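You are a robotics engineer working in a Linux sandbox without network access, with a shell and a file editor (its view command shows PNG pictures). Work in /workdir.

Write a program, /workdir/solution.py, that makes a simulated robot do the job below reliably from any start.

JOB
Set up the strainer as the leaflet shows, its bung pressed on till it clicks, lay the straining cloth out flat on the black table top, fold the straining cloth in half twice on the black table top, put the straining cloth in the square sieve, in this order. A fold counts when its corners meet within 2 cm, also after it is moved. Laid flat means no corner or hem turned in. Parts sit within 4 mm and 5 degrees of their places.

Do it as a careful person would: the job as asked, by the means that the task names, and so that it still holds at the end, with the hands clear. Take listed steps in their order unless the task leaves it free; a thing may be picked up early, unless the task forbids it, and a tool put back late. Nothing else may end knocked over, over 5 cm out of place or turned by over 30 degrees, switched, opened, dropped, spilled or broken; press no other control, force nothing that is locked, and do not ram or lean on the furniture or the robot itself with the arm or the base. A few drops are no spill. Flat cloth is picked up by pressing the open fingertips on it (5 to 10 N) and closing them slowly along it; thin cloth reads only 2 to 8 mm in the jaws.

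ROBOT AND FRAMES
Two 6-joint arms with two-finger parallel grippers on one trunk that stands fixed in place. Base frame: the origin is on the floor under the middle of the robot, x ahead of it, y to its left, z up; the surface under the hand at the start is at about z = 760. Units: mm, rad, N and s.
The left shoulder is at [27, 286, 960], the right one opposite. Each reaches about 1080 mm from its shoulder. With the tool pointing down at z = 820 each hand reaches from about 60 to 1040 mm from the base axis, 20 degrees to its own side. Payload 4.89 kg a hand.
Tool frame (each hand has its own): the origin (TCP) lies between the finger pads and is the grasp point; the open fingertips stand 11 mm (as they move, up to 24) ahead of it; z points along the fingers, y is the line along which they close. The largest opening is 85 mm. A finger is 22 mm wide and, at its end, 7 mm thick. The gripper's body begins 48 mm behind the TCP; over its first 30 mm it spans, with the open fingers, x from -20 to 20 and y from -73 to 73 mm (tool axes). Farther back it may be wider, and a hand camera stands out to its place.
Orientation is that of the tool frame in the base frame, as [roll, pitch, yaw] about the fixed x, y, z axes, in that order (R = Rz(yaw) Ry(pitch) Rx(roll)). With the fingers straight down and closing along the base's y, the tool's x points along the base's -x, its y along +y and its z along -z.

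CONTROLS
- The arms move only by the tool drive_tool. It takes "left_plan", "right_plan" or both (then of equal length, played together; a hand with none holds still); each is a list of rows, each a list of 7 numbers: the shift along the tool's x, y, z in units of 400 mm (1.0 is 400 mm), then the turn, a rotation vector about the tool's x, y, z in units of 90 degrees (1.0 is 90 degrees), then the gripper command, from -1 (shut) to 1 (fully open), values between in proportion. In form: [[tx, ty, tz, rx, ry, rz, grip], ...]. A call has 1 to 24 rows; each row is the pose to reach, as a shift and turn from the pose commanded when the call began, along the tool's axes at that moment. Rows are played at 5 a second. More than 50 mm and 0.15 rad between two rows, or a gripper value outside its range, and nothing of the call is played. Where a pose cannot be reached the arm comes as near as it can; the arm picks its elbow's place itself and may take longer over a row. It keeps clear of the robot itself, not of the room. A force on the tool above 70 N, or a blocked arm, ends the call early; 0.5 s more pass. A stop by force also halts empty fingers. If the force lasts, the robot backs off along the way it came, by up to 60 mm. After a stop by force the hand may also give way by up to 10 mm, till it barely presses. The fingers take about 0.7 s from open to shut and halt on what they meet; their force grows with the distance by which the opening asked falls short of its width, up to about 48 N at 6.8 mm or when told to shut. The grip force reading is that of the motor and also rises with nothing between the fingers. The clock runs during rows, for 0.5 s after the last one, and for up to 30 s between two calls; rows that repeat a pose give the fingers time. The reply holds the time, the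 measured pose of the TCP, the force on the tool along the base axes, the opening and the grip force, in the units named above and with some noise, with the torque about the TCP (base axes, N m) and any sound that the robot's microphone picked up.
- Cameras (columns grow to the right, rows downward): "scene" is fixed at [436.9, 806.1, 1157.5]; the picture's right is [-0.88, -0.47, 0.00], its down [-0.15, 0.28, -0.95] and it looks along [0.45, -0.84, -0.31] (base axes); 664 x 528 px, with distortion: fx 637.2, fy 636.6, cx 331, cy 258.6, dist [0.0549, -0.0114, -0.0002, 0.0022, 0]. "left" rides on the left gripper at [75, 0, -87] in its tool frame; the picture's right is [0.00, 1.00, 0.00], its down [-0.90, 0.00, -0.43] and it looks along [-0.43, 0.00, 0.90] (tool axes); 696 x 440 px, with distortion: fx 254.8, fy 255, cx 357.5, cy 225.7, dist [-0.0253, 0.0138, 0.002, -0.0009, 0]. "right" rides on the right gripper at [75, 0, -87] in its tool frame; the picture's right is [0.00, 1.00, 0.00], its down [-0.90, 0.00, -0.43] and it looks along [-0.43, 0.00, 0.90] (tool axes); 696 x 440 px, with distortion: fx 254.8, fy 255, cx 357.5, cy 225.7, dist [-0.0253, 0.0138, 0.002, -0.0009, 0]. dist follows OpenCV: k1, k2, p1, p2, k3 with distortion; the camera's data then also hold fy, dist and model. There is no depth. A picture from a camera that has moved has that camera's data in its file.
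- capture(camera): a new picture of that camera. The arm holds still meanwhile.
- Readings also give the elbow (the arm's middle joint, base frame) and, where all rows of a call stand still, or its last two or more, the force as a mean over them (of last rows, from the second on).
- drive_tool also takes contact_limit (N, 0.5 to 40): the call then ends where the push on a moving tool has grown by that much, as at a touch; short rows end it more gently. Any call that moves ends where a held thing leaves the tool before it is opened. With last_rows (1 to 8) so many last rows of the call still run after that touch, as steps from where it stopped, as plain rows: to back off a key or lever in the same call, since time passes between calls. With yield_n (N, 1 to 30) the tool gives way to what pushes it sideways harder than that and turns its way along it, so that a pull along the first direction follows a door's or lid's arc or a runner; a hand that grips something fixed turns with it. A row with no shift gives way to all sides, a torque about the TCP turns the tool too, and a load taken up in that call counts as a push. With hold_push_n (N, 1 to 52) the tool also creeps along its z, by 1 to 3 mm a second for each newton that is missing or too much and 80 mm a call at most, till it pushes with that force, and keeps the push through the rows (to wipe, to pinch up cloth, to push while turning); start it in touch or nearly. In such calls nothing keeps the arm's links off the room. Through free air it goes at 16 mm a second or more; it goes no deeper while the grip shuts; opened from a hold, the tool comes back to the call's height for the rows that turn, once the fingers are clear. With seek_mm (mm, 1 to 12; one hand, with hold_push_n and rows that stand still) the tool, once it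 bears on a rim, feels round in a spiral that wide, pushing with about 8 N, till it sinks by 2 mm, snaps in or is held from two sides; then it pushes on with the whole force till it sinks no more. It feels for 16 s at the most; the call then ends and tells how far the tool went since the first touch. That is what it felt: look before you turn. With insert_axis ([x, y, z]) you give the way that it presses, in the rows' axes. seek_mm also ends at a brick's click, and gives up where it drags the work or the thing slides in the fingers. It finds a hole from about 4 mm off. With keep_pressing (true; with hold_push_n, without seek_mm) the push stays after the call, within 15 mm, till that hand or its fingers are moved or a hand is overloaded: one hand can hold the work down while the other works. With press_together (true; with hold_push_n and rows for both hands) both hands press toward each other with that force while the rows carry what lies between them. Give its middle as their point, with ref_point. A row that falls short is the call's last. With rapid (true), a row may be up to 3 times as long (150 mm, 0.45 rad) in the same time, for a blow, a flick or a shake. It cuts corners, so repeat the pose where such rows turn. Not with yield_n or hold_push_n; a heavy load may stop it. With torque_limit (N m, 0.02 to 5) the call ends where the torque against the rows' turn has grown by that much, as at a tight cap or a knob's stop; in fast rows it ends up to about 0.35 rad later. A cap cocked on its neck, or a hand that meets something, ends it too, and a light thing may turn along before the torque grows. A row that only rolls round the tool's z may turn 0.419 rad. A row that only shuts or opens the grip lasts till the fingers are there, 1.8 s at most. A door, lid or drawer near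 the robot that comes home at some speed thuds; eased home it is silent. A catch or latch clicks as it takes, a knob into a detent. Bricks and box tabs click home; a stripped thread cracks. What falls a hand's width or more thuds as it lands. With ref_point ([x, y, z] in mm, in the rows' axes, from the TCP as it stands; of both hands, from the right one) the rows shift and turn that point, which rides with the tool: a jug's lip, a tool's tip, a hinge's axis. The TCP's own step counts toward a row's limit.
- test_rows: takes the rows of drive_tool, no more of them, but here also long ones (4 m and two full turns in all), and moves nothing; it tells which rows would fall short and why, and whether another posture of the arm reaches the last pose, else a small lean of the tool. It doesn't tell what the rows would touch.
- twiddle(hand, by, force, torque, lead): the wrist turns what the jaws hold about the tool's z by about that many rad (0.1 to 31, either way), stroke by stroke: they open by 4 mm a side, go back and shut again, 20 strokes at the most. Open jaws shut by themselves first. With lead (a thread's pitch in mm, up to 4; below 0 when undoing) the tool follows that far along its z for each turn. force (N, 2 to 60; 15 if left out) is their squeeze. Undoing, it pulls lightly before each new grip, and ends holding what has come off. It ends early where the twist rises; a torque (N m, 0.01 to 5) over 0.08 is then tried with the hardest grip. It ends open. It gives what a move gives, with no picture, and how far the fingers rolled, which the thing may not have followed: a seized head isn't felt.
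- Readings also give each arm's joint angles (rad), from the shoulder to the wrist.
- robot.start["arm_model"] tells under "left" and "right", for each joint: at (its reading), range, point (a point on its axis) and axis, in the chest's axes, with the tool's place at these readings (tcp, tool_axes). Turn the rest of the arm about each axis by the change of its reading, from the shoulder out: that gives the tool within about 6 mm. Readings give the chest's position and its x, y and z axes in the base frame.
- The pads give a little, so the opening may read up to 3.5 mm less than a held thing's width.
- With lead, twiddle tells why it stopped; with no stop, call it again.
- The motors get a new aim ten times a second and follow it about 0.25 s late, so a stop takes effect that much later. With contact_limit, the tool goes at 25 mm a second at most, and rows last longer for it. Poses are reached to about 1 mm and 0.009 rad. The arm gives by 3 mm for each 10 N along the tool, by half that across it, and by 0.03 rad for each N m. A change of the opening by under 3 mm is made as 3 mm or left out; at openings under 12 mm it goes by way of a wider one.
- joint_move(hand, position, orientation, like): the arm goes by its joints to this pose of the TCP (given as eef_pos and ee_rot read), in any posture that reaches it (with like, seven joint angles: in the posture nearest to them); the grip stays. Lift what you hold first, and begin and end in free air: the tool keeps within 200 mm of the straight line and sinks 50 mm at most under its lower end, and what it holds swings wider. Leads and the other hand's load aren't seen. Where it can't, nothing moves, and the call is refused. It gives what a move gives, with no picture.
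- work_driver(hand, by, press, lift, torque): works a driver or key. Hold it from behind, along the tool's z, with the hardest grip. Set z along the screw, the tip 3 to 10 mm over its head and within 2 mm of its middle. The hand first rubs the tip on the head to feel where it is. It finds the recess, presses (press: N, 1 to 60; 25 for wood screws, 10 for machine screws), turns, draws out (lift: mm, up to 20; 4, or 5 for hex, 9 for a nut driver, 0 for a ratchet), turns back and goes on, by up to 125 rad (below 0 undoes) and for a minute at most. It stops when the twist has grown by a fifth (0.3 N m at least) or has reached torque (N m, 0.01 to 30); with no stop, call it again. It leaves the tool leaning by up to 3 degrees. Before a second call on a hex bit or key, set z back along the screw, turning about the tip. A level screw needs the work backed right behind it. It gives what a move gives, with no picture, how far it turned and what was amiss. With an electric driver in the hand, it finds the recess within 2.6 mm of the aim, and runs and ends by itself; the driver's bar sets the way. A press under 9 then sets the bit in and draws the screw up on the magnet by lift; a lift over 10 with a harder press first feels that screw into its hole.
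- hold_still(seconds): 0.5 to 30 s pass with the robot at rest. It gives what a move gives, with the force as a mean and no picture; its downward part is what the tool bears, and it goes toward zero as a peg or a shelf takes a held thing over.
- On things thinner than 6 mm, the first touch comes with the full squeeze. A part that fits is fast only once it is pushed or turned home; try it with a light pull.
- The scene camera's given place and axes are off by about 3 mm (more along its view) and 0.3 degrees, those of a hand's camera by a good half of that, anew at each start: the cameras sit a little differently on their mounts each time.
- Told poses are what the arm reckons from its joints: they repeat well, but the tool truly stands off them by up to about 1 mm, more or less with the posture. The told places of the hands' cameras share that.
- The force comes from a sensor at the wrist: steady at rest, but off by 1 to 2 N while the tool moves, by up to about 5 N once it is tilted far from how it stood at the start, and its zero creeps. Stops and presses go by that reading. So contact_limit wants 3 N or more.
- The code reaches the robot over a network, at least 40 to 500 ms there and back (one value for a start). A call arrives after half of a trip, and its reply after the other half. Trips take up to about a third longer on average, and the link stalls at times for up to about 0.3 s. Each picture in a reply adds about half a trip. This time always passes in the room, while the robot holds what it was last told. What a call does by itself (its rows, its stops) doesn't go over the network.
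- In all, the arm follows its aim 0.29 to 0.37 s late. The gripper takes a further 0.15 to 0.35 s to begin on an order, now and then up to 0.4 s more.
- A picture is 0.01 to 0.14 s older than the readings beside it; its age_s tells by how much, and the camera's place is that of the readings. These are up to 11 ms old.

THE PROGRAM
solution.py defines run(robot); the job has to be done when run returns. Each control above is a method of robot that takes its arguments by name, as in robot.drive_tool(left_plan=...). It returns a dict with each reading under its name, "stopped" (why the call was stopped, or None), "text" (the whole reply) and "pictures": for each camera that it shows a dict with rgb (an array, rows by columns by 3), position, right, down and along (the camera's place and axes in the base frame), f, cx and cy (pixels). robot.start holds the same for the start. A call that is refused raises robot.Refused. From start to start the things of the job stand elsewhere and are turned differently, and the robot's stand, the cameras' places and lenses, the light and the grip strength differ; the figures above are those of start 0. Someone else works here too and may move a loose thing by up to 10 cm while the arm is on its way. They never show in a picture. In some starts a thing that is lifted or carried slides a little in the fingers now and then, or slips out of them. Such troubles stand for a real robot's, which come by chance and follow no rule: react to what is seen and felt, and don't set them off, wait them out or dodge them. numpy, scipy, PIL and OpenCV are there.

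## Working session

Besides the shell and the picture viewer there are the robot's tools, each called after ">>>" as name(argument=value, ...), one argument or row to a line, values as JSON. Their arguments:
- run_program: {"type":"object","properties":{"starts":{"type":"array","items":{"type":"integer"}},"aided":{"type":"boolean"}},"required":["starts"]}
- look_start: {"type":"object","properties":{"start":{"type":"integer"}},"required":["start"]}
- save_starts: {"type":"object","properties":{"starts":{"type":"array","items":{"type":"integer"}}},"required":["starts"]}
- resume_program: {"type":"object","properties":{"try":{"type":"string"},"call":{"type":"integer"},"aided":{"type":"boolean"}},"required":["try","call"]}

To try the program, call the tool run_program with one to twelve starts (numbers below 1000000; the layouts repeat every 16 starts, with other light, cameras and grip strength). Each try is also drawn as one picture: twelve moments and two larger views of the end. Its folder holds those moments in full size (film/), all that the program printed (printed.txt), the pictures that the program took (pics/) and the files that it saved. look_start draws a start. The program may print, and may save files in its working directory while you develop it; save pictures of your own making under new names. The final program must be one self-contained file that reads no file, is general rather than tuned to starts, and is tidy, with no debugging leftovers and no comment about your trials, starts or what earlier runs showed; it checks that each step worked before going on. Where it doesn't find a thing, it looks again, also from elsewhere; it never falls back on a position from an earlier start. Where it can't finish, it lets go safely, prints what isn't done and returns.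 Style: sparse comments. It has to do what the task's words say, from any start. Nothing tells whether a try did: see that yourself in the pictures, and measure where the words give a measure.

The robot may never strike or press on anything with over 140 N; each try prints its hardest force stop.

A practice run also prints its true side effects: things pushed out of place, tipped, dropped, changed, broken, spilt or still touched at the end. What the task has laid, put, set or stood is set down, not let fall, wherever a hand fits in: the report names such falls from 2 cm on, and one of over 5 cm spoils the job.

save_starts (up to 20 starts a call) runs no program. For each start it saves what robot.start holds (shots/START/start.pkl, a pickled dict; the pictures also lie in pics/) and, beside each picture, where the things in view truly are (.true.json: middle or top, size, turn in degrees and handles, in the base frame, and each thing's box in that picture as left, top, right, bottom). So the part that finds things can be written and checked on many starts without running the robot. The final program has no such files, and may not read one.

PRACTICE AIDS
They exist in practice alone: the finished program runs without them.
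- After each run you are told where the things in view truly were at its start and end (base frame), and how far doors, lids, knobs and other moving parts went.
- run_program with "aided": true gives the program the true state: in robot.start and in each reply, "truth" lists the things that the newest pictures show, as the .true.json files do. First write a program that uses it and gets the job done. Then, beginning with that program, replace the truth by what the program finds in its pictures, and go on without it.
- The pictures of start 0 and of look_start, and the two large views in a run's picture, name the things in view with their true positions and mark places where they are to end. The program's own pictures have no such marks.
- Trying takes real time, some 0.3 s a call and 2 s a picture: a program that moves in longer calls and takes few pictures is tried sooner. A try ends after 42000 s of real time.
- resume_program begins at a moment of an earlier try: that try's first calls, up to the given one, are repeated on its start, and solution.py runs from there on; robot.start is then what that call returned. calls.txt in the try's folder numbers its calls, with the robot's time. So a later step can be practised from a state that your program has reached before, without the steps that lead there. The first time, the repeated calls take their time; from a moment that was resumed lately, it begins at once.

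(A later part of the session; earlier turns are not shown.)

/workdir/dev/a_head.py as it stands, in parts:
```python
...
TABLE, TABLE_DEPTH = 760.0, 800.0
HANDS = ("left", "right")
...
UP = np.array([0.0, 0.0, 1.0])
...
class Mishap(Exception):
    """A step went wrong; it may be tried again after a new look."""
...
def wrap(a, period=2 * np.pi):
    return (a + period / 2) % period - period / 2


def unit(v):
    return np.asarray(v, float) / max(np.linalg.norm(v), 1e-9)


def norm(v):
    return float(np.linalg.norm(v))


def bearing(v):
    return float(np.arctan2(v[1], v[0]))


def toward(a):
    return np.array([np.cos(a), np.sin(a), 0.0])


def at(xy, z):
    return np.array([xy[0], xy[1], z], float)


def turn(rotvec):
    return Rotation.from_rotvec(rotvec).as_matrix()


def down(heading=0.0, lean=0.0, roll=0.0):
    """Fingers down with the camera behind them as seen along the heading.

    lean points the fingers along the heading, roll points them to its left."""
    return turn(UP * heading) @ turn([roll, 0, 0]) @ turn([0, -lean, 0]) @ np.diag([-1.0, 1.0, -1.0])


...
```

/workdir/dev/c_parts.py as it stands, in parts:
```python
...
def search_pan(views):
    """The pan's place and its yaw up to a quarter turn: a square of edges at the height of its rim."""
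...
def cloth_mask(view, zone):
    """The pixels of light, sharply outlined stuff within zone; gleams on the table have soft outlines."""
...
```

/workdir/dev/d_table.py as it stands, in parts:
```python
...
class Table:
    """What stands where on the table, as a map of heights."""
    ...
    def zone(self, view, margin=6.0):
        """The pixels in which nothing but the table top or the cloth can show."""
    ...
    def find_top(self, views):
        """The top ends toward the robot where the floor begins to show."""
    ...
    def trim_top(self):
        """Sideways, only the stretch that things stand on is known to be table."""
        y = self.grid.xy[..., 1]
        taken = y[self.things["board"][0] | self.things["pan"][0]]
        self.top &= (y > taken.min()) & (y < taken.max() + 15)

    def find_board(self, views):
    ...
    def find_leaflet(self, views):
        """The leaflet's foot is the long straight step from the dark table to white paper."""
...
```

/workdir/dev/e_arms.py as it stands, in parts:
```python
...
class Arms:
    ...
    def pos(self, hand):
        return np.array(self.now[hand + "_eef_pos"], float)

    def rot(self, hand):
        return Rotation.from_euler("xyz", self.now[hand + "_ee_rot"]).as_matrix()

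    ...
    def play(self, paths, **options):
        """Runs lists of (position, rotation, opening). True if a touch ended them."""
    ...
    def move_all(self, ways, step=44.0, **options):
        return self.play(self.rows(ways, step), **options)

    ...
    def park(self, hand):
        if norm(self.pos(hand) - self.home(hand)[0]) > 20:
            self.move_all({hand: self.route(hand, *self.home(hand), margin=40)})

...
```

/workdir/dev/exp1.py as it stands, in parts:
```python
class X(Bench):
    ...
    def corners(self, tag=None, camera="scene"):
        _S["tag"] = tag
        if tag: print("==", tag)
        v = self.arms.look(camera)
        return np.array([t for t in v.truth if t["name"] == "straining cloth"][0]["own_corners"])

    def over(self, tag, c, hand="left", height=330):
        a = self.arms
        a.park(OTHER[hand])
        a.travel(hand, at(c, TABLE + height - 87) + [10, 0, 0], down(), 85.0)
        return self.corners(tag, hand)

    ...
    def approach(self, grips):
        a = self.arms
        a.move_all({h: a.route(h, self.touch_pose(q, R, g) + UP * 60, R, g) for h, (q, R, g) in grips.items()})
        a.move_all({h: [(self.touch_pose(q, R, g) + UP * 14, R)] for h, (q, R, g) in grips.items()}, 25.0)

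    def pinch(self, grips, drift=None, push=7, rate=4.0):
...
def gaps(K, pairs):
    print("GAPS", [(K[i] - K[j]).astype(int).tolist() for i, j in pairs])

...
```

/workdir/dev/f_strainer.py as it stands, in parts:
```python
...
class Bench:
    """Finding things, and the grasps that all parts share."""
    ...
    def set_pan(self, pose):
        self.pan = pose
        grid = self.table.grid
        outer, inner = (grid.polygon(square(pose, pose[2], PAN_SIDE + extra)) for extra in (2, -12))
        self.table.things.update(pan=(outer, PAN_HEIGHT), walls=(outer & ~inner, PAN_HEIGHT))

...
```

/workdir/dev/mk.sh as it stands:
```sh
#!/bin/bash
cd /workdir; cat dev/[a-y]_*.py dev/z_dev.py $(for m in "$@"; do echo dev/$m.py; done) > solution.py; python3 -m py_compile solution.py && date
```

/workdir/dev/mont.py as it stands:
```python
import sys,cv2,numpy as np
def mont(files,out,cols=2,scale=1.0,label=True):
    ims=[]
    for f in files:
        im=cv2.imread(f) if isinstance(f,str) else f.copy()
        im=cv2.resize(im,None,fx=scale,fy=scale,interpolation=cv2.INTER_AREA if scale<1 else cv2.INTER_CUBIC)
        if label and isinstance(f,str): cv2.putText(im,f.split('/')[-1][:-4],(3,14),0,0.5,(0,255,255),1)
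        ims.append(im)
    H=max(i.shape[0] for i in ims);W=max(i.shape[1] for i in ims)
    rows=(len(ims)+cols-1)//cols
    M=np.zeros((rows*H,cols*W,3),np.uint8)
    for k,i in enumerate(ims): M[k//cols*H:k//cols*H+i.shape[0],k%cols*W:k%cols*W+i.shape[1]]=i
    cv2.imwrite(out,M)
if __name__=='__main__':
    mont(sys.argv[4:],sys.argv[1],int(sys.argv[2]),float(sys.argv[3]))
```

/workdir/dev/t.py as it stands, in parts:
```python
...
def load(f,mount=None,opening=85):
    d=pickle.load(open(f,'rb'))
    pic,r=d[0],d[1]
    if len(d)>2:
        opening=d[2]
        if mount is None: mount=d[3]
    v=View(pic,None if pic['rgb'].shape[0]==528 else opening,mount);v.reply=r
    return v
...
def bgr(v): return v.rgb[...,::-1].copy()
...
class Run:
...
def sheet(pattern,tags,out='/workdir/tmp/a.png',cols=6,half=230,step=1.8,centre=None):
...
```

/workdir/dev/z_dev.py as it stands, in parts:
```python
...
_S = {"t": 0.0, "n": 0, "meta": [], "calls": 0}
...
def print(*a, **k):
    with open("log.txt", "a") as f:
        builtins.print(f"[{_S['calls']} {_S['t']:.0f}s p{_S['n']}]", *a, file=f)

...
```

View /workdir/tmp/a.png

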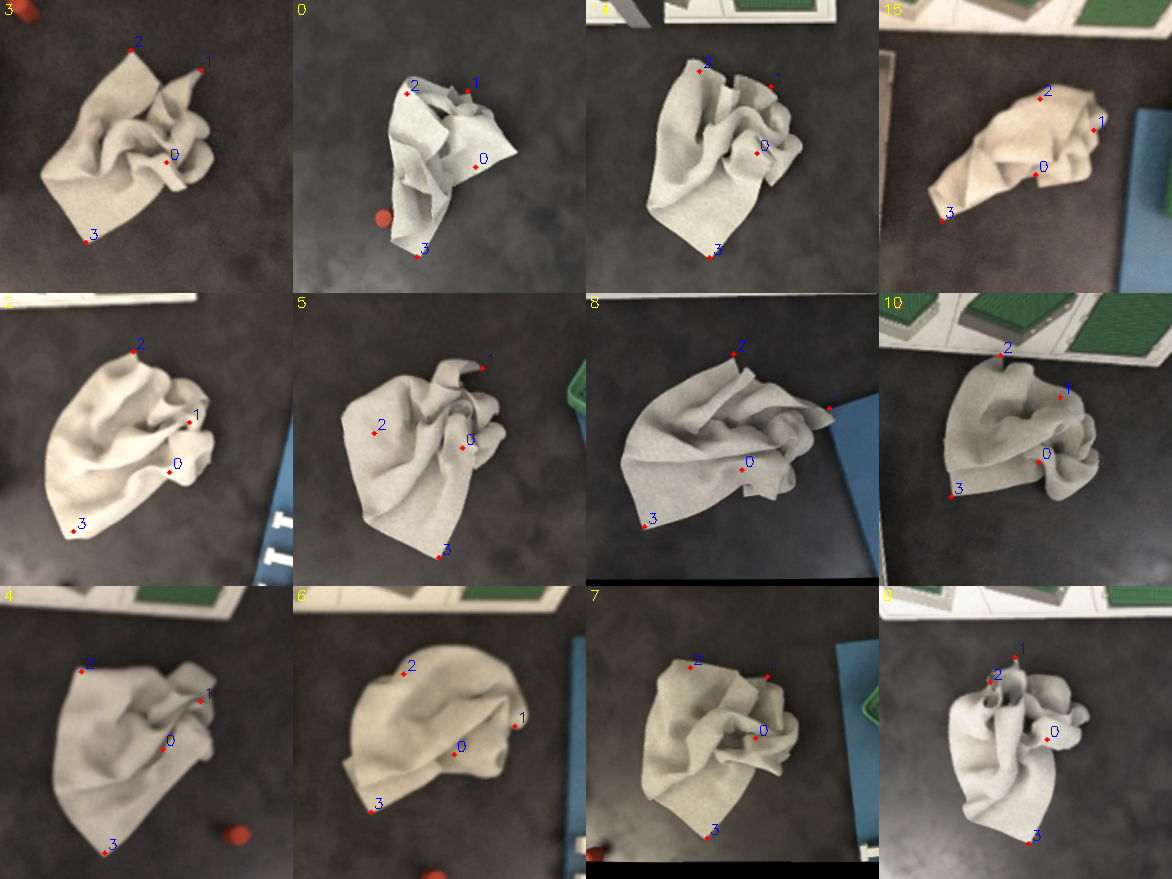

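```bash
cd /workdir && dev/py <<'E'
r=Run('011_start17');print([(i+1,m['tag'],m['cam']) for i,m in enumerate(r.meta)])
sheet('011_*',['hang','cone','triangle','sheet'],step=2.2)
E
```

```text
[(1, None, 'left'), (2, None, 'right'), (3, None, 'left'), (4, None, 'right'), (5, 'start', 'scene'), (6, 'hang', 'scene'), (7, 'cone', 'left'), (8, 'laid', 'scene'), (9, 'triangle', 'left'), (10, 'hang', 'scene'), (11, 'laid', 'scene'), (12, 'sheet', 'left')]
```

View /workdir/tmp/a.png

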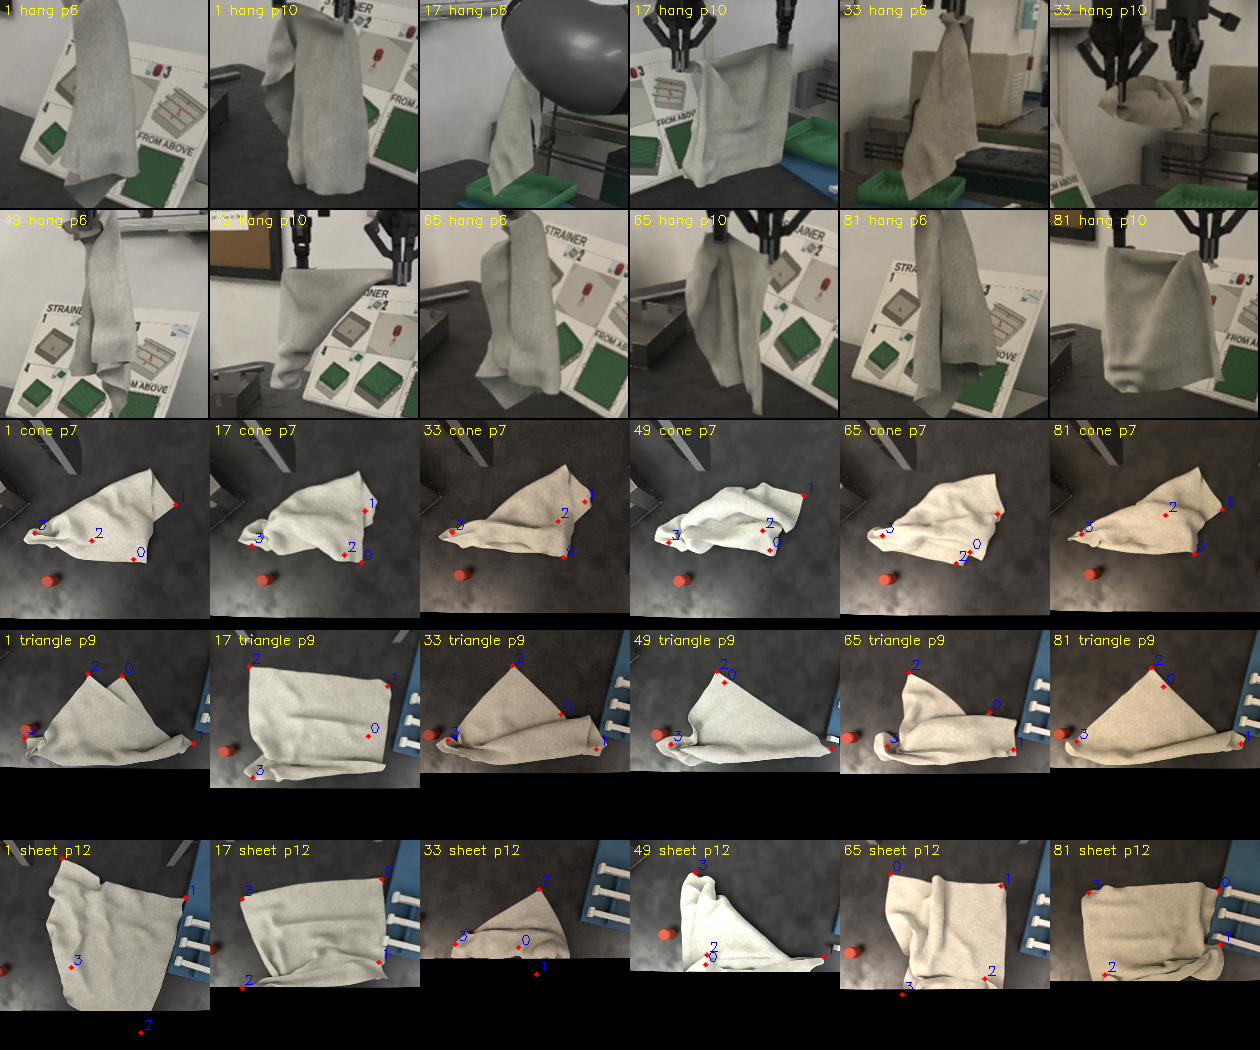

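```bash
cd /workdir && cat > dev/m5.py <<'E'

def hanger(job, grips, v, end, hang, lean=0.7, drag=50, low=5, g=24, stretch=True):
    """grips {hand:(q,R,g)}; v: way of laying; end: where the middle of the fold ends"""
    a = job.arms
    job.approach(grips)
    if not job.pinch(grips): raise Mishap("empty")
    tips = {h: a.pos(h) + a.rot(h)[:, 2] * 24 for h in grips}
    mid = np.mean(list(tips.values()), 0)
    Rs = {h: a.rot(h) for h in grips}
    start = end - v * (hang + drag)
    def pose(h, c, z, f):
        R = turn(np.cross(UP, v) * lean * f) @ Rs[h]
        return at(c + tips[h] - mid, TABLE + z) - R[:, 2] * 24, R
    a.move_all({h: [pose(h, mid, hang * 0.6, 0), pose(h, mid, hang + 15, 0)] for h in grips}, 15.0)
    if stretch and len(grips) == 2:
        d = unit(at(tips["left"] - tips["right"], 0))
        hit = a.move_all({h: [(a.pos(h) + s * d * 15,)] for h, s in zip(HANDS, (1, -1))}, 2.0, contact_limit=3.5)
        print("stretch", hit, norm(a.pos("left") - a.pos("right")), norm(tips["left"] - tips["right"]))
        tips = {h: a.pos(h) + a.rot(h)[:, 2] * 24 for h in grips}
        mid = np.mean(list(tips.values()), 0)
    a.move_all({h: [pose(h, start, hang + 15, 0)] for h in grips}, 15.0)
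    job.corners("hang")
    lowz = low + 8 * np.sin(lean)
    a.move_all({h: [pose(h, start + v * 25, hang - 5, 0.1), pose(h, end - v * 30, lowz + 22, 1), pose(h, end, lowz, 1)] for h in grips}, 12.0)
    job.corners("laid")
    a.play({h: [(a.pos(h), a.rot(h), x) for x in (14, g, g)] for h in grips})
    a.move_all({h: [(a.pos(h) + v * 30 + UP * 10,), (a.pos(h) + v * 40 + UP * 80,)] for h in grips}, 12.0)

def main(robot):
    _S["cloth"] = True
    job = X(robot); a = job.arms
    K = job.corners("start")
    mids = sorted([(K[i] + K[(i + 1) % 4]) / 2 for i in range(4)], key=lambda m: m[1])
    Rm, Lm = mids[0], mids[-1]
    d = unit((Lm - Rm) * [1, 1, 0]); v = np.cross(UP, d)
    c = (Lm + Rm) / 2
    grips = {"left": (Lm - d * 22, down(bearing(-d)), 38), "right": (Rm + d * 22, down(bearing(d)), 38)}
    hanger(job, grips, v, c + v * 60, 140, lean=0.7)
    K = job.over("fold1", c, height=300)
E
dev/mk.sh exp1 m5
```

```text
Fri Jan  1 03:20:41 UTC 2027
```

>>> resume_program(
  try="015_start17",
  call=142,
  aided=true,
)

```text
start 17: the program ran to its end; ended at 395 s after 17 calls; force stops 0; side effects: none; picture: runs/034_start17/film.png
truly, at the start (base frame, mm): straining pan middle [667.0, 469.0, 790.0], turned -141.0 degrees; support bar middle [472.0, -221.0, 781.0], turned -104.0 degrees; support bar middle [516.0, -232.0, 781.0], turned -104.0 degrees; support bar middle [561.0, -243.0, 781.0], turned -104.0 degrees; square sieve middle [766.0, -334.0, 786.0], turned -81.0 degrees; drain bung middle [481.0, 263.0, 772.0], turned 53.0 degrees; straining cloth middle [673.0, 99.0, 778.0], its own corners [[666.0, 79.0, 761.0], [748.0, 36.0, 774.0], [768.0, 136.0, 761.0], [573.0, 140.0, 761.0]], 28% lying open; black table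 top top [675.0, 150.0, 760.0], turned 0.0 degrees; square sieve top [766.0, -334.0, 772.0], turned -81.0 degrees; sieve board middle [635.0, -261.0, 768.0], turned -104.0 degrees; aluminium guide bar middle [700.0, 680.0, 769.0], turned -2.0 degrees
truly, at the end (base frame, mm): straining pan middle [667.0, 469.0, 790.0], turned -141.0 degrees; support bar middle [472.0, -221.0, 781.0], turned -104.0 degrees; support bar middle [516.0, -232.0, 781.0], turned -104.0 degrees; support bar middle [561.0, -243.0, 781.0], turned -104.0 degrees; square sieve middle [766.0, -334.0, 786.0], turned -81.0 degrees; drain bung middle [481.0, 263.0, 772.0], turned 53.0 degrees; straining cloth middle [547.0, 66.0, 762.0], its own corners [[609.0, -91.0, 769.0], [609.0, -96.0, 769.0], [631.0, 215.0, 764.0], [632.0, 213.0, 768.0]], 51% lying open; black table top top [675.0, 150.0, 760.0], turned 0.0 degrees; square sieve top [766.0, -334.0, 772.0], turned -81.0 degrees; sieve board middle [635.0, -261.0, 768.0], turned -104.0 degrees; strainer leaflet middle [974.0, 144.0, 893.0], turned -88.0 degrees
```

```bash
cd /workdir && cat runs/034_start17/log.txt | cut -c1-220; dev/py <<'E'
sheet('034_*',['start','hang','laid','fold1'],step=1.3,cols=4,half=200)
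E
```

```text
[0 0s p0] == start
[1 0s p1]    truth [[686, -96, 762], [379, -85, 761], [397, 226, 765], [710, 208, 764]] 774.0 0.97 [307 311 313 304]
[5 368s p1] pinch left [552.9 194.7 785.5] 2.1 48.8 [ 0.5 -1.2  7.7]
[5 368s p1] pinch right [534.6 -68.4 785.7] 2.1 48.8 [0.1 1.1 6.7]
[8 374s p1] stretch True 275.33791965510306 263.1600055667189
[9 376s p1] == hang
[10 376s p2]    truth [[669, -97, 775], [658, -100, 774], [669, 211, 772], [685, 207, 773]] 929.0 0.07 [ 11 311  16 304]
[11 382s p2] == laid
[12 382s p3]    truth [[610, -93, 771], [609, -97, 771], [631, 214, 764], [632, 211, 768]] 781.0 0.49 [  4 311   5 304]
[16 394s p3] == fold1
[17 394s p4]    truth [[609, -91, 769], [609, -96, 769], [631, 215, 764], [632, 213, 768]] 777.0 0.51 [  5 311   4 304]
```

View /workdir/tmp/a.png

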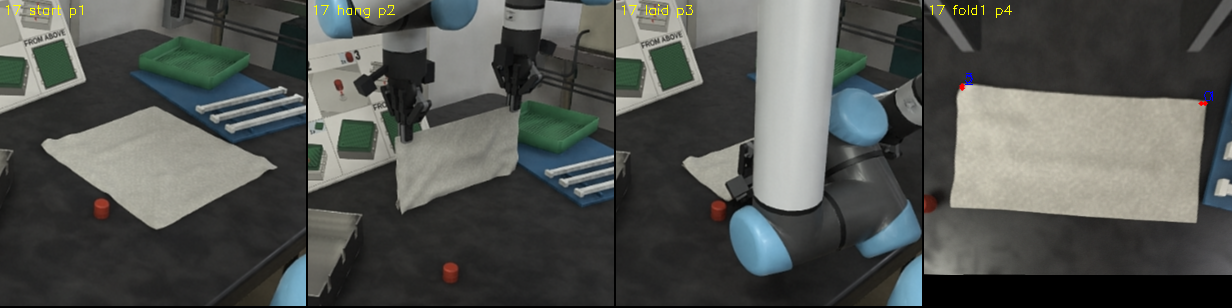

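```bash
cd /workdir && python3 - <<'E'
s=open('/workdir/dev/m5.py').read()
head=s[:s.index('def main')]
open('/workdir/dev/hang.py','w').write(head)
open('/workdir/dev/m6.py','w').write('''
def main(robot):
    _S["cloth"] = True
    job = X(robot); a = job.arms
    K = job.corners("start")
    A, B = (K[0] + K[1]) / 2, (K[2] + K[3]) / 2
    v = unit((B - A) * [1, 1, 0]); d = np.cross(UP, v)
    m = (A + B) / 2
    if VAR == 1:
        a.park("right")
        grips = {"left": (m + d * 76, down(bearing(-d)), 50)}
        c = m + d * 76
    else:
        grips = {"left": (m + d * 20, down(bearing(d), 0.25), 50), "right": (m + d * 134, down(bearing(-d), 0.25), 50)}
        c = m + d * 77
    hanger(job, grips, v, c + v * 70, 135, lean=0.7, g=28)
    K = job.over("fold1", c, height=260)
    gaps(K, [(0, 2), (1, 2), (3, 2)])
''')
E
dev/mk.sh exp1 hang v1 m6
```

```text
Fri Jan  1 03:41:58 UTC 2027
```

>>> resume_program(
  try="034_start17",
  call=159,
  aided=true,
)

```text
start 17: the program ran to its end; ended at 426 s after 15 calls; force stops 0; side effects: none; picture: runs/035_start17/film.png
truly, at the start (base frame, mm): straining pan middle [667.0, 469.0, 790.0], turned -141.0 degrees; support bar middle [472.0, -221.0, 781.0], turned -104.0 degrees; support bar middle [516.0, -232.0, 781.0], turned -104.0 degrees; support bar middle [561.0, -243.0, 781.0], turned -104.0 degrees; square sieve middle [766.0, -334.0, 786.0], turned -81.0 degrees; drain bung middle [481.0, 263.0, 772.0], turned 53.0 degrees; straining cloth middle [673.0, 99.0, 778.0], its own corners [[666.0, 79.0, 761.0], [748.0, 36.0, 774.0], [768.0, 136.0, 761.0], [573.0, 140.0, 761.0]], 28% lying open; black table top top [675.0, 150.0, 760.0], turned 0.0 degrees; square sieve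 top [766.0, -334.0, 772.0], turned -81.0 degrees; sieve board middle [635.0, -261.0, 768.0], turned -104.0 degrees; aluminium guide bar middle [700.0, 680.0, 769.0], turned -2.0 degrees
truly, at the end (base frame, mm): straining pan middle [667.0, 469.0, 790.0], turned -141.0 degrees; support bar middle [472.0, -221.0, 781.0], turned -104.0 degrees; support bar middle [516.0, -232.0, 781.0], turned -104.0 degrees; support bar middle [561.0, -243.0, 781.0], turned -104.0 degrees; square sieve middle [766.0, -334.0, 786.0], turned -81.0 degrees; drain bung middle [481.0, 263.0, 772.0], turned 53.0 degrees; straining cloth middle [542.0, 71.0, 769.0], its own corners [[601.0, -11.0, 771.0], [600.0, -15.0, 770.0], [613.0, -12.0, 761.0], [596.0, 6.0, 763.0]], 25% lying open; black table top top [675.0, 150.0, 760.0], turned 0.0 degrees; square sieve top [766.0, -334.0, 772.0], turned -81.0 degrees; sieve board middle [635.0, -261.0, 768.0], turned -104.0 degrees; strainer leaflet middle [974.0, 144.0, 893.0], turned -88.0 degrees
```

```bash
cd /workdir && dev/mk.sh exp1 hang v2 m6
```

```text
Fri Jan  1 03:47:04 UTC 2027
```

>>> resume_program(
  try="034_start17",
  call=159,
  aided=true,
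)

```text
start 17: the program ran to its end; ended at 422 s after 12 calls; force stops 0; side effects: st cloth is still touched; picture: runs/036_start17/film.png
truly, at the start (base frame, mm): straining pan middle [667.0, 469.0, 790.0], turned -141.0 degrees; support bar middle [472.0, -221.0, 781.0], turned -104.0 degrees; support bar middle [516.0, -232.0, 781.0], turned -104.0 degrees; support bar middle [561.0, -243.0, 781.0], turned -104.0 degrees; square sieve middle [766.0, -334.0, 786.0], turned -81.0 degrees; drain bung middle [481.0, 263.0, 772.0], turned 53.0 degrees; straining cloth middle [673.0, 99.0, 778.0], its own corners [[666.0, 79.0, 761.0], [748.0, 36.0, 774.0], [768.0, 136.0, 761.0], [573.0, 140.0, 761.0]], 28% lying open; black table top top [675.0, 150.0, 760.0], turned 0.0 degrees; square sieve top [766.0, -334.0, 772.0], turned -81.0 degrees; sieve board middle [635.0, -261.0, 768.0], turned -104.0 degrees; aluminium guide bar middle [700.0, 680.0, 769.0], turned -2.0 degrees
truly, at the end (base frame, mm): straining pan middle [667.0, 469.0, 790.0], turned -141.0 degrees; support bar middle [472.0, -221.0, 781.0], turned -104.0 degrees; support bar middle [516.0, -232.0, 781.0], turned -104.0 degrees; support bar middle [561.0, -243.0, 781.0], turned -104.0 degrees; square sieve middle [766.0, -334.0, 786.0], turned -81.0 degrees; drain bung middle [481.0, 263.0, 772.0], turned 53.0 degrees; straining cloth middle [546.0, -13.0, 811.0], its own corners [[619.0, -60.0, 766.0], [619.0, -53.0, 766.0], [619.0, -41.0, 761.0], [613.0, -29.0, 761.0]], 13% lying open; black table top top [675.0, 150.0, 760.0], turned 0.0 degrees; square sieve top [766.0, -334.0, 772.0], turned -81.0 degrees; sieve board middle [635.0, -261.0, 768.0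], turned -104.0 degrees; strainer leaflet middle [974.0, 144.0, 893.0], turned -88.0 degrees
<run_path>.Mishap: stopped in row 13 (left hand): the arm was blocked (arm near the other arm); the commanded pose is now the measured one
```

```bash
cd /workdir && cat runs/03[56]_start17/log.txt | cut -c1-220; dev/py <<'E'
sheet('03[56]_*',['hang','laid','fold1'],step=1.0,cols=4,half=150)
E
```

```text
[0 0s p0] == start
[1 0s p1]    truth [[609, -91, 769], [609, -96, 769], [631, 215, 764], [632, 213, 768]] 777.0 0.51 [  5 311   4 304]
[5 407s p1] pinch left [545.2  65.3 785.9] 1.7 49.0 [-0.8  0.1  7.9]
[8 413s p1] == hang
[9 413s p2]    truth [[610, -76, 775], [609, -63, 772], [622, -43, 770], [591, -31, 770]] 924.0 0.09 [13 23 33 49]
[10 418s p2] == laid
[11 418s p3]    truth [[601, -10, 771], [601, -14, 770], [613, -12, 761], [597, 6, 762]] 784.0 0.25 [ 4 15 24 18]
[14 426s p3] == fold1
[15 426s p4]    truth [[601, -11, 771], [600, -15, 770], [613, -12, 761], [596, 6, 763]] 786.0 0.25 [ 4 16 24 19]
[15 426s p4] GAPS [[-12, 1, 10], [-13, -3, 9], [-17, 18, 2]]
[0 0s p0] == start
[1 0s p1]    truth [[609, -91, 769], [609, -96, 769], [631, 215, 764], [632, 213, 768]] 777.0 0.51 [  5 311   4 304]
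[6 411s p1] pinch left [597.1  62.3 787.7] 2.3 48.8 [ 1.2 -1.1  7.7]
[6 411s p1] pinch right [490.2  70.1 787.5] 2.3 48.5 [-0.1 -1.   6.4]
[9 416s p1] stretch True 109.04755843208957 95.5125290050212
[10 419s p1] == hang
[11 419s p2]    truth [[611, -62, 769], [613, -57, 768], [614, -34, 765], [613, -22, 777]] 925.0 0.07 [ 5 23 17 40]
[12 422s p2]    >> stops so far: 1 | stopped in row 13 (left hand): the arm was blocked (arm near the other arm); the commanded pose is now the measured one
[12 422s p2] Traceback (most recent call last):
  File "solution.py", line 1647, in run
    main(Spy(robot))
    ~~~~^^^^^^^^^^^^
  File "solution.py", line 1850, in main
    hanger(job, grips, v, c + v * 70, 135, lean=0.7, g=28)
    ~~~~~~^^^^^^^^^^^^^^^^^^^^^^^^^^^^^^^^^^^^^^^^^^^^^^^^
  File "solution.py", line 1829, in hanger
    a.move_all({h: [pose(h, start + v * 25, hang - 5, 0.1), pose(h, end - v * 30, lowz + 22, 1), pose(h, end, lowz, 1)] for h in grips}, 12.0)
    ~~~~~~~~~~^^^^^^^^^^^^^^^^^^^^^^^^^^^^^^^^^^^^^^^^^^^^^^^^^^^^^^^^^^^^^^^^^^^^^^^^^^^^^^^^^^^^^^^^^^^^^^^^^^^^^^^^^^^^^^^^^^^^^^^^^^^^^^^^
  File "solution.py", line 804, in move_all
    return self.play(self.rows(ways, step), **options)
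           ~~~~~~~~~^^^^^^^^^^^^^^^^^^^^^^^^^^^^^^^^^^
  File "solution.py", line 774, in play
    raise Mishap(why)
<run_path>.Mishap: stopped in row 13 (left hand): the arm was blocked (arm near the other arm); the commanded pose is now the measured one
```

View /workdir/tmp/a.png

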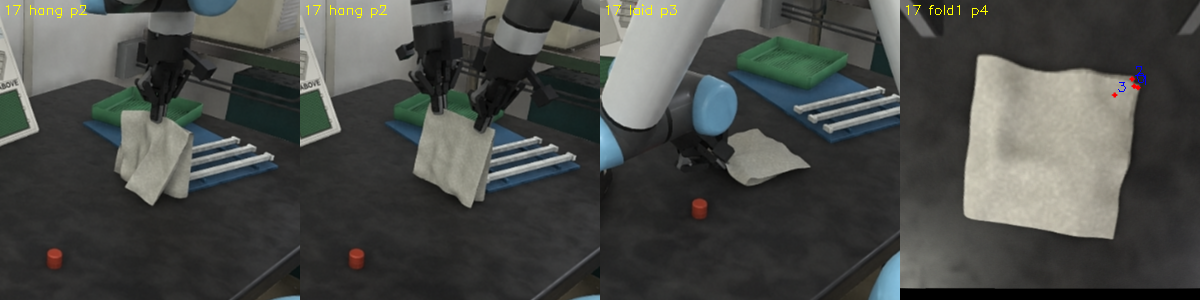

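```bash
cd /workdir && cat > dev/m7.py <<'E'

def main(robot):
    job = Bench(robot); a = job.arms
    out = []
    def test(poses):
        plans = {}
        for hand, (p, R) in poses.items():
            p0, R0 = a.pos(hand), a.rot(hand)
            plans[hand + "_plan"] = [np.r_[R0.T @ (p - p0) / 400, Rotation.from_matrix(R0.T @ R).as_rotvec() / (np.pi / 2), -1].tolist()]
        r = robot._r.test_rows(**plans)
        out.append((poses, r["text"]))
        return r
    print(robot.start["arm_model"])
    rng = np.random.default_rng(0)
    for k in range(260):
        c = np.array([rng.uniform(400, 750), rng.uniform(-50, 150), 790.])
        ang = rng.uniform(-1.6, 1.6); d = toward(np.pi / 2 + ang); span = rng.uniform(70, 200)
        lean = rng.choice([0, 0.15, 0.3]); roll = rng.choice([0, 0, 0.4, -0.4, 0.7, -0.7])
        poses = {h: (c + s * d * span / 2, turn(d * roll) @ down(bearing(-s * d), lean)) for h, s in zip(HANDS, (1, -1))}
        r = test(poses)
        if k < 8: print(c, ang, span, lean, roll, list(r.keys()), r["text"])
    pickle.dump(out, open("tests.pkl", "wb"))
E
dev/mk.sh m7
```

```text
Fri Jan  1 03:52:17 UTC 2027
```

>>> run_program(
  starts=[1],
  aided=true,
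)

```text
start 1: the program ran to its end; ended at 52 s after 260 calls; force stops 0; side effects: none; picture: runs/037_start1/film.png
truly, at the start (base frame, mm): straining pan middle [667.0, 469.0, 790.0], turned -141.0 degrees; support bar middle [472.0, -221.0, 781.0], turned -104.0 degrees; support bar middle [516.0, -232.0, 781.0], turned -104.0 degrees; support bar middle [561.0, -243.0, 781.0], turned -104.0 degrees; square sieve middle [766.0, -334.0, 786.0], turned -81.0 degrees; drain bung middle [481.0, 263.0, 772.0], turned 53.0 degrees; straining cloth middle [673.0, 99.0, 778.0], its own corners [[666.0, 79.0, 761.0], [748.0, 36.0, 774.0], [768.0, 136.0, 761.0], [573.0, 140.0, 761.0]], 28% lying open; black table top top [675.0, 150.0, 760.0], turned 0.0 degrees; square sieve top [766.0, -334.0, 772.0], turned -81.0 degrees; sieve board middle [635.0, -261.0, 768.0], turned -104.0 degrees
truly, at the end (base frame, mm): straining pan middle [667.0, 469.0, 790.0], turned -141.0 degrees; support bar middle [472.0, -221.0, 781.0], turned -104.0 degrees; support bar middle [516.0, -232.0, 781.0], turned -104.0 degrees; support bar middle [561.0, -243.0, 781.0], turned -104.0 degrees; square sieve middle [766.0, -334.0, 786.0], turned -81.0 degrees; drain bung middle [481.0, 263.0, 772.0], turned 53.0 degrees; straining cloth middle [673.0, 99.0, 778.0], its own corners [[666.0, 79.0, 761.0], [748.0, 36.0, 774.0], [768.0, 136.0, 761.0], [573.0, 140.0, 761.0]], 28% lying open; black table top top [675.0, 150.0, 760.0], turned 0.0 degrees; square sieve top [766.0, -334.0, 772.0], turned -81.0 degrees; sieve board middle [635.0, -261.0, 768.0], turned -104.0 degrees
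```

```bash
cd /workdir && cat runs/037_start1/log.txt | cut -c1-900
```

```text
[0 0s p0] {'left': {'at': [-0.05219, 0.06405, 0.0, 1.70309, 1.76784, 1.57045, -0.05236], 'range': [[-2.96706, 2.96706], [-1.65806, 1.95477], [0.0, 0.0], [0.03491, 2.86234], [-1.15192, 4.76475], [-2.96706, 2.96706], [-3.05433, 3.05433]], 'point': [[60.0, 420.0, 0.0], [67.2, 282.2, 0.0], [67.2, 282.2, 0.0], [87.5, 414.4, 424.1], [471.5, 434.5, 347.6], [478.1, 307.7, 347.6], [578.0, 312.9, 247.7]], 'axis': [[0.0, 0.0, -1.0], [-0.0522, 0.9986, 0.0], [0.0, 0.0, 0.0], [-0.0522, 0.9986, 0.0], [0.0522, -0.9986, 0.0], [0.9986, 0.0522, 0.0007], [-0.0007, 0.0003, 1.0]], 'slides': [False, False, False, False, False, False, False], 'tcp': [578.1, 312.8, 105.6], 'tool_axes': [[-1.0, 0.0, -0.0007], [0.0, 1.0, -0.0003], [0.0007, -0.0003, -1.0]]}, 'right': {'at': [0.3824, 0.25377, 0.0, 1.54758, 1.80258, 1.56957, 0.38327], 'range': [[-2.96706, 2.96706], [-1.65806, 1.95477], [0.0, 0.0], [0.03491, 2.86234],
[0 0s p0] [622.94   3.96 790.  ] -1.468884723404177 72.14859261870878 0.0 0.7 ['stopped', 'text', 'left hand would fall short', 'truth', 'pictures'] left hand would fall short: row 1 (row 1: the arm would meet the other arm; short by 34.0 mm and 0.244 rad; no clear posture reaches the last pose from here; it does with the tool turned by [-0.192, 0.122, 0.122] rad about the base axes)
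[0 0s p0] [719.46  71.33 790.  ] 0.734388995148795 140.67124889050496 0.15 -0.7 ['stopped', 'text', 'every row is in reach', 'truth', 'pictures'] every row is in reach
[0 0s p0] [685.55 -49.45 790.  ] 1.1436936850802222 74.36612478971037 0.3 0.7 ['stopped', 'text', 'right hand would fall short', 'truth', 'pictures'] right hand would fall short: row 1 (row 1: joint 3 at its end (1 is at the shoulder); short by 21.0 mm and 0.175 rad; no clear posture reaches the last pose from here; it does with the tool turned by [0.419, -0.297, -0.122] rad about the base axes)
[0 0s p0] [461.48 122.64 790.  ] 0.13267590479709357 108.96254576986001 0.15 0.4 ['stopped', 'text', 'every row is in reach', 'truth', 'pictures'] every row is in reach
[0 0s p0] [409.91 -25.14 790.  ] 0.545998127019617 154.13463650465252 0.0 -0.4 ['stopped', 'text', 'every row is in reach', 'truth', 'pictures'] every row is in reach
[0 0s p0] [534.29 149.44 790.  ] 1.5386730840839364 159.1204579824903 0.3 -0.4 ['stopped', 'text', 'right hand would fall short', 'truth', 'pictures'] right hand would fall short: row 1 (row 1: joint 6 at its end (1 is at the shoulder); short by 49.0 mm and 0.454 rad; another posture of the arm reaches the last pose)
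[0 0s p0] [640.96  27.78 790.  ] -1.1676911839282842 163.79348422523063 0.3 -0.4 ['stopped', 'text', 'every row is in reach', 'truth', 'pictures'] every row is in reach
[0 0s p0] [508.58  47.17 790.  ] 1.246361069916801 191.42565707431245 0.15 0.4 ['stopped', 'text', 'every row is in reach', 'truth', 'pictures'] every row is in reach
```

```bash
cd /workdir && dev/py <<'E'
out=pickle.load(open('/workdir/runs/037_start1/tests.pkl','rb'))
rows=[]
for poses,text in out:
    (pl,Rl),(pr,Rr)=poses['left'],poses['right']
    d=unit(pl-pr);span=norm(pl-pr);ang=wrap(bearing(d)-np.pi/2)
    lean=np.arcsin(-Rl[:,2]@d);roll=np.arctan2(Rl[:,2]@np.cross(d,-UP),-Rl[2,2])
    k='ok' if 'every' in text else 'meet' if 'meet the other' in text else text.split('(row 1: ')[1][:22]
    rows.append((round(lean,2),round(roll,1),round(ang,1),int(span),int((pl+pr)[0]/2),k))
from collections import Counter
print(Counter(r[-1] for r in rows))
for lean in (0,0.15,0.3):
    print(lean,'meet',sorted([(r[3],r[2],r[1]) for r in rows if abs(r[0]-lean)<.01 and r[-1]=='meet']).__repr__().replace('np.float64',''))
    print(lean,'ok',sorted([(r[3],r[2],r[1]) for r in rows if abs(r[0]-lean)<.01 and r[-1]=='ok'])[:14].__repr__().replace('np.float64',''))
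print([r for r in rows if r[-1] not in('ok','meet')].__repr__().replace('np.float64','').replace(' at its end (1','')[:2500])
E
```

```text
Counter({'ok': 215, 'joint 3 at its end (1 ': 21, 'meet': 18, 'joint 6 at its end (1 ': 6})
0 meet [(70, 0.9, (-0.4)), (72, -1.5, (0.7)), (72, 0.2, (-0.4)), (72, 0.7, (0.7)), (74, -0.9, (0.0)), (76, -0.7, (0.0)), (79, -1.4, (-0.7)), (81, 1.3, (0.7)), (83, 1.1, (0.0)), (84, -1.6, (0.0)), (101, 1.4, (0.0)), (103, -1.1, (-0.4)), (122, -1.2, (0.0)), (125, 1.6, (-0.7)), (157, 1.5, (-0.4)), (182, -1.6, (-0.7))]
0 ok [(84, -0.1, (0.0)), (84, 0.8, (-0.4)), (88, -0.9, (0.7)), (89, 0.3, (0.0)), (91, -0.4, (0.4)), (92, 0.9, (-0.4)), (93, -0.6, (-0.7)), (95, 0.0, (0.7)), (100, -0.6, (-0.4)), (103, -0.1, (0.0)), (103, -0.1, (0.0)), (108, -0.3, (0.0)), (111, 1.2, (0.4)), (112, 0.9, (-0.7))]
0.15 meet [(73, 1.4, (-0.0)), (91, 1.4, (-0.7))]
0.15 ok [(70, 0.5, (0.0)), (71, -1.1, (0.4)), (73, 0.0, (-0.0)), (77, -0.7, (0.0)), (78, 1.3, (-0.7)), (81, 0.1, (-0.7)), (87, 1.0, (-0.7)), (88, -1.3, (0.7)), (91, -0.4, (-0.7)), (92, 1.0, (-0.7)), (93, -0.3, (0.7)), (94, -0.0, (-0.7)), (94, 0.2, (0.0)), (95, 0.5, (-0.0))]
0.3 meet []
0.3 ok [(70, -1.3, (-0.0)), (71, 0.1, (0.7)), (72, 1.6, (0.4)), (73, -0.8, (-0.4)), (75, 1.4, (0.7)), (77, 1.2, (0.4)), (79, 1.5, (-0.0)), (80, -1.2, (-0.0)), (83, -1.3, (-0.7)), (85, -0.3, (0.7)), (86, -0.9, (0.0)), (88, 1.1, (0.4)), (89, -1.1, (-0.0)), (89, 0.9, (0.4))]
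[((0.3), (0.7), 1.1, 74, 685, 'joint 3 '), ((0.3), (-0.4), 1.5, 159, 534, 'joint 6 '), ((0.15), (0.7), 0.4, 80, 711, 'joint 3 '), ((0.0), (0.4), 1.6, 193, 548, 'joint 6 '), ((-0.0), (0.7), 1.4, 84, 657, 'joint 3 '), ((0.15), (0.7), 1.5, 185, 735, 'joint 3 '), ((0.3), (0.7), 1.0, 123, 718, 'joint 3 '), ((0.3), (0.7), 1.5, 190, 684, 'joint 3 '), ((-0.0), (0.7), -1.1, 157, 701, 'joint 3 '), ((-0.0), (0.4), 1.6, 171, 533, 'joint 6 '), ((0.15), (0.7), 0.6, 188, 692, 'joint 3 '), ((0.3), (-0.7), 1.5, 144, 735, 'joint 6 '), ((0.0), (0.4), 1.2, 152, 692, 'joint 3 '), ((-0.0), (0.7), -1.0, 152, 713, 'joint 3 '), ((-0.0), (0.7), 1.3, 129, 724, 'joint 3 '), ((0.15), (0.4), -1.6, 108, 711, 'joint 3 '), ((0.15), (0.0), 1.6, 189, 512, 'joint 6 '), ((0.15), (0.7), -1.3, 155, 741, 'joint 3 '), ((0.15), (0.7), -1.0, 159, 700, 'joint 3 '), ((0.15), (0.7), 0.7, 128, 708, 'joint 3 '), ((0.15), (0.7), 1.3, 113, 729, 'joint 3 '), ((0.15), (0.4), 1.3, 108, 738, 'joint 3 '), ((0.3), (0.7), -1.4, 158, 676, 'joint 3 '), ((0.15), (0.7), -1.3, 196, 720, 'joint 3 '), ((0.15), (0.7), 1.4, 84, 695, 'joint 3 '), ((0.3), (-0.7), 1.6, 161, 520, 'joint 6 '), ((0.3), (0.7), 1.3, 187, 558, 'joint 3 ')]
```

```bash
cd /workdir && cat >> dev/t.py <<'E'
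def table_of(r):
    views=[r[n] for n in range(1,5)]
    b=Bench.__new__(Bench);b.table=Table();t=b.table
    pan=search_pan(views);t.find_top(views);t.find_board(views);t.find_leaflet(views);b.set_pan(pan);t.trim_top()
    return t
def cloth_truth(v):
    t=[t for t in (v.truth or []) if t['name']=='straining cloth']
    return t[0] if t else None
E
dev/py <<'E'
ims=[]
for s in (1,17,33,49,65,81):
    r=Run(f'011_start{s}');t=table_of(r)
    for n in (7,9,12):
        if (s,n) in ((17,7),(33,12),(81,7),(1,9),(49,12),(65,9)): continue
        v=r[n];z=t.zone(v);m=cloth_mask(v,z)
        im=bgr(v);im[~(z&(v.clear>0))]//=2
        cv2.drawContours(im,cv2.findContours(m.astype(np.uint8),0,1)[0],-1,(0,0,255),1)
        ims.append(im[90:,110:610])
mont(ims,'/workdir/tmp/a.png',4,.7)
E
```

```text
(no output)
```

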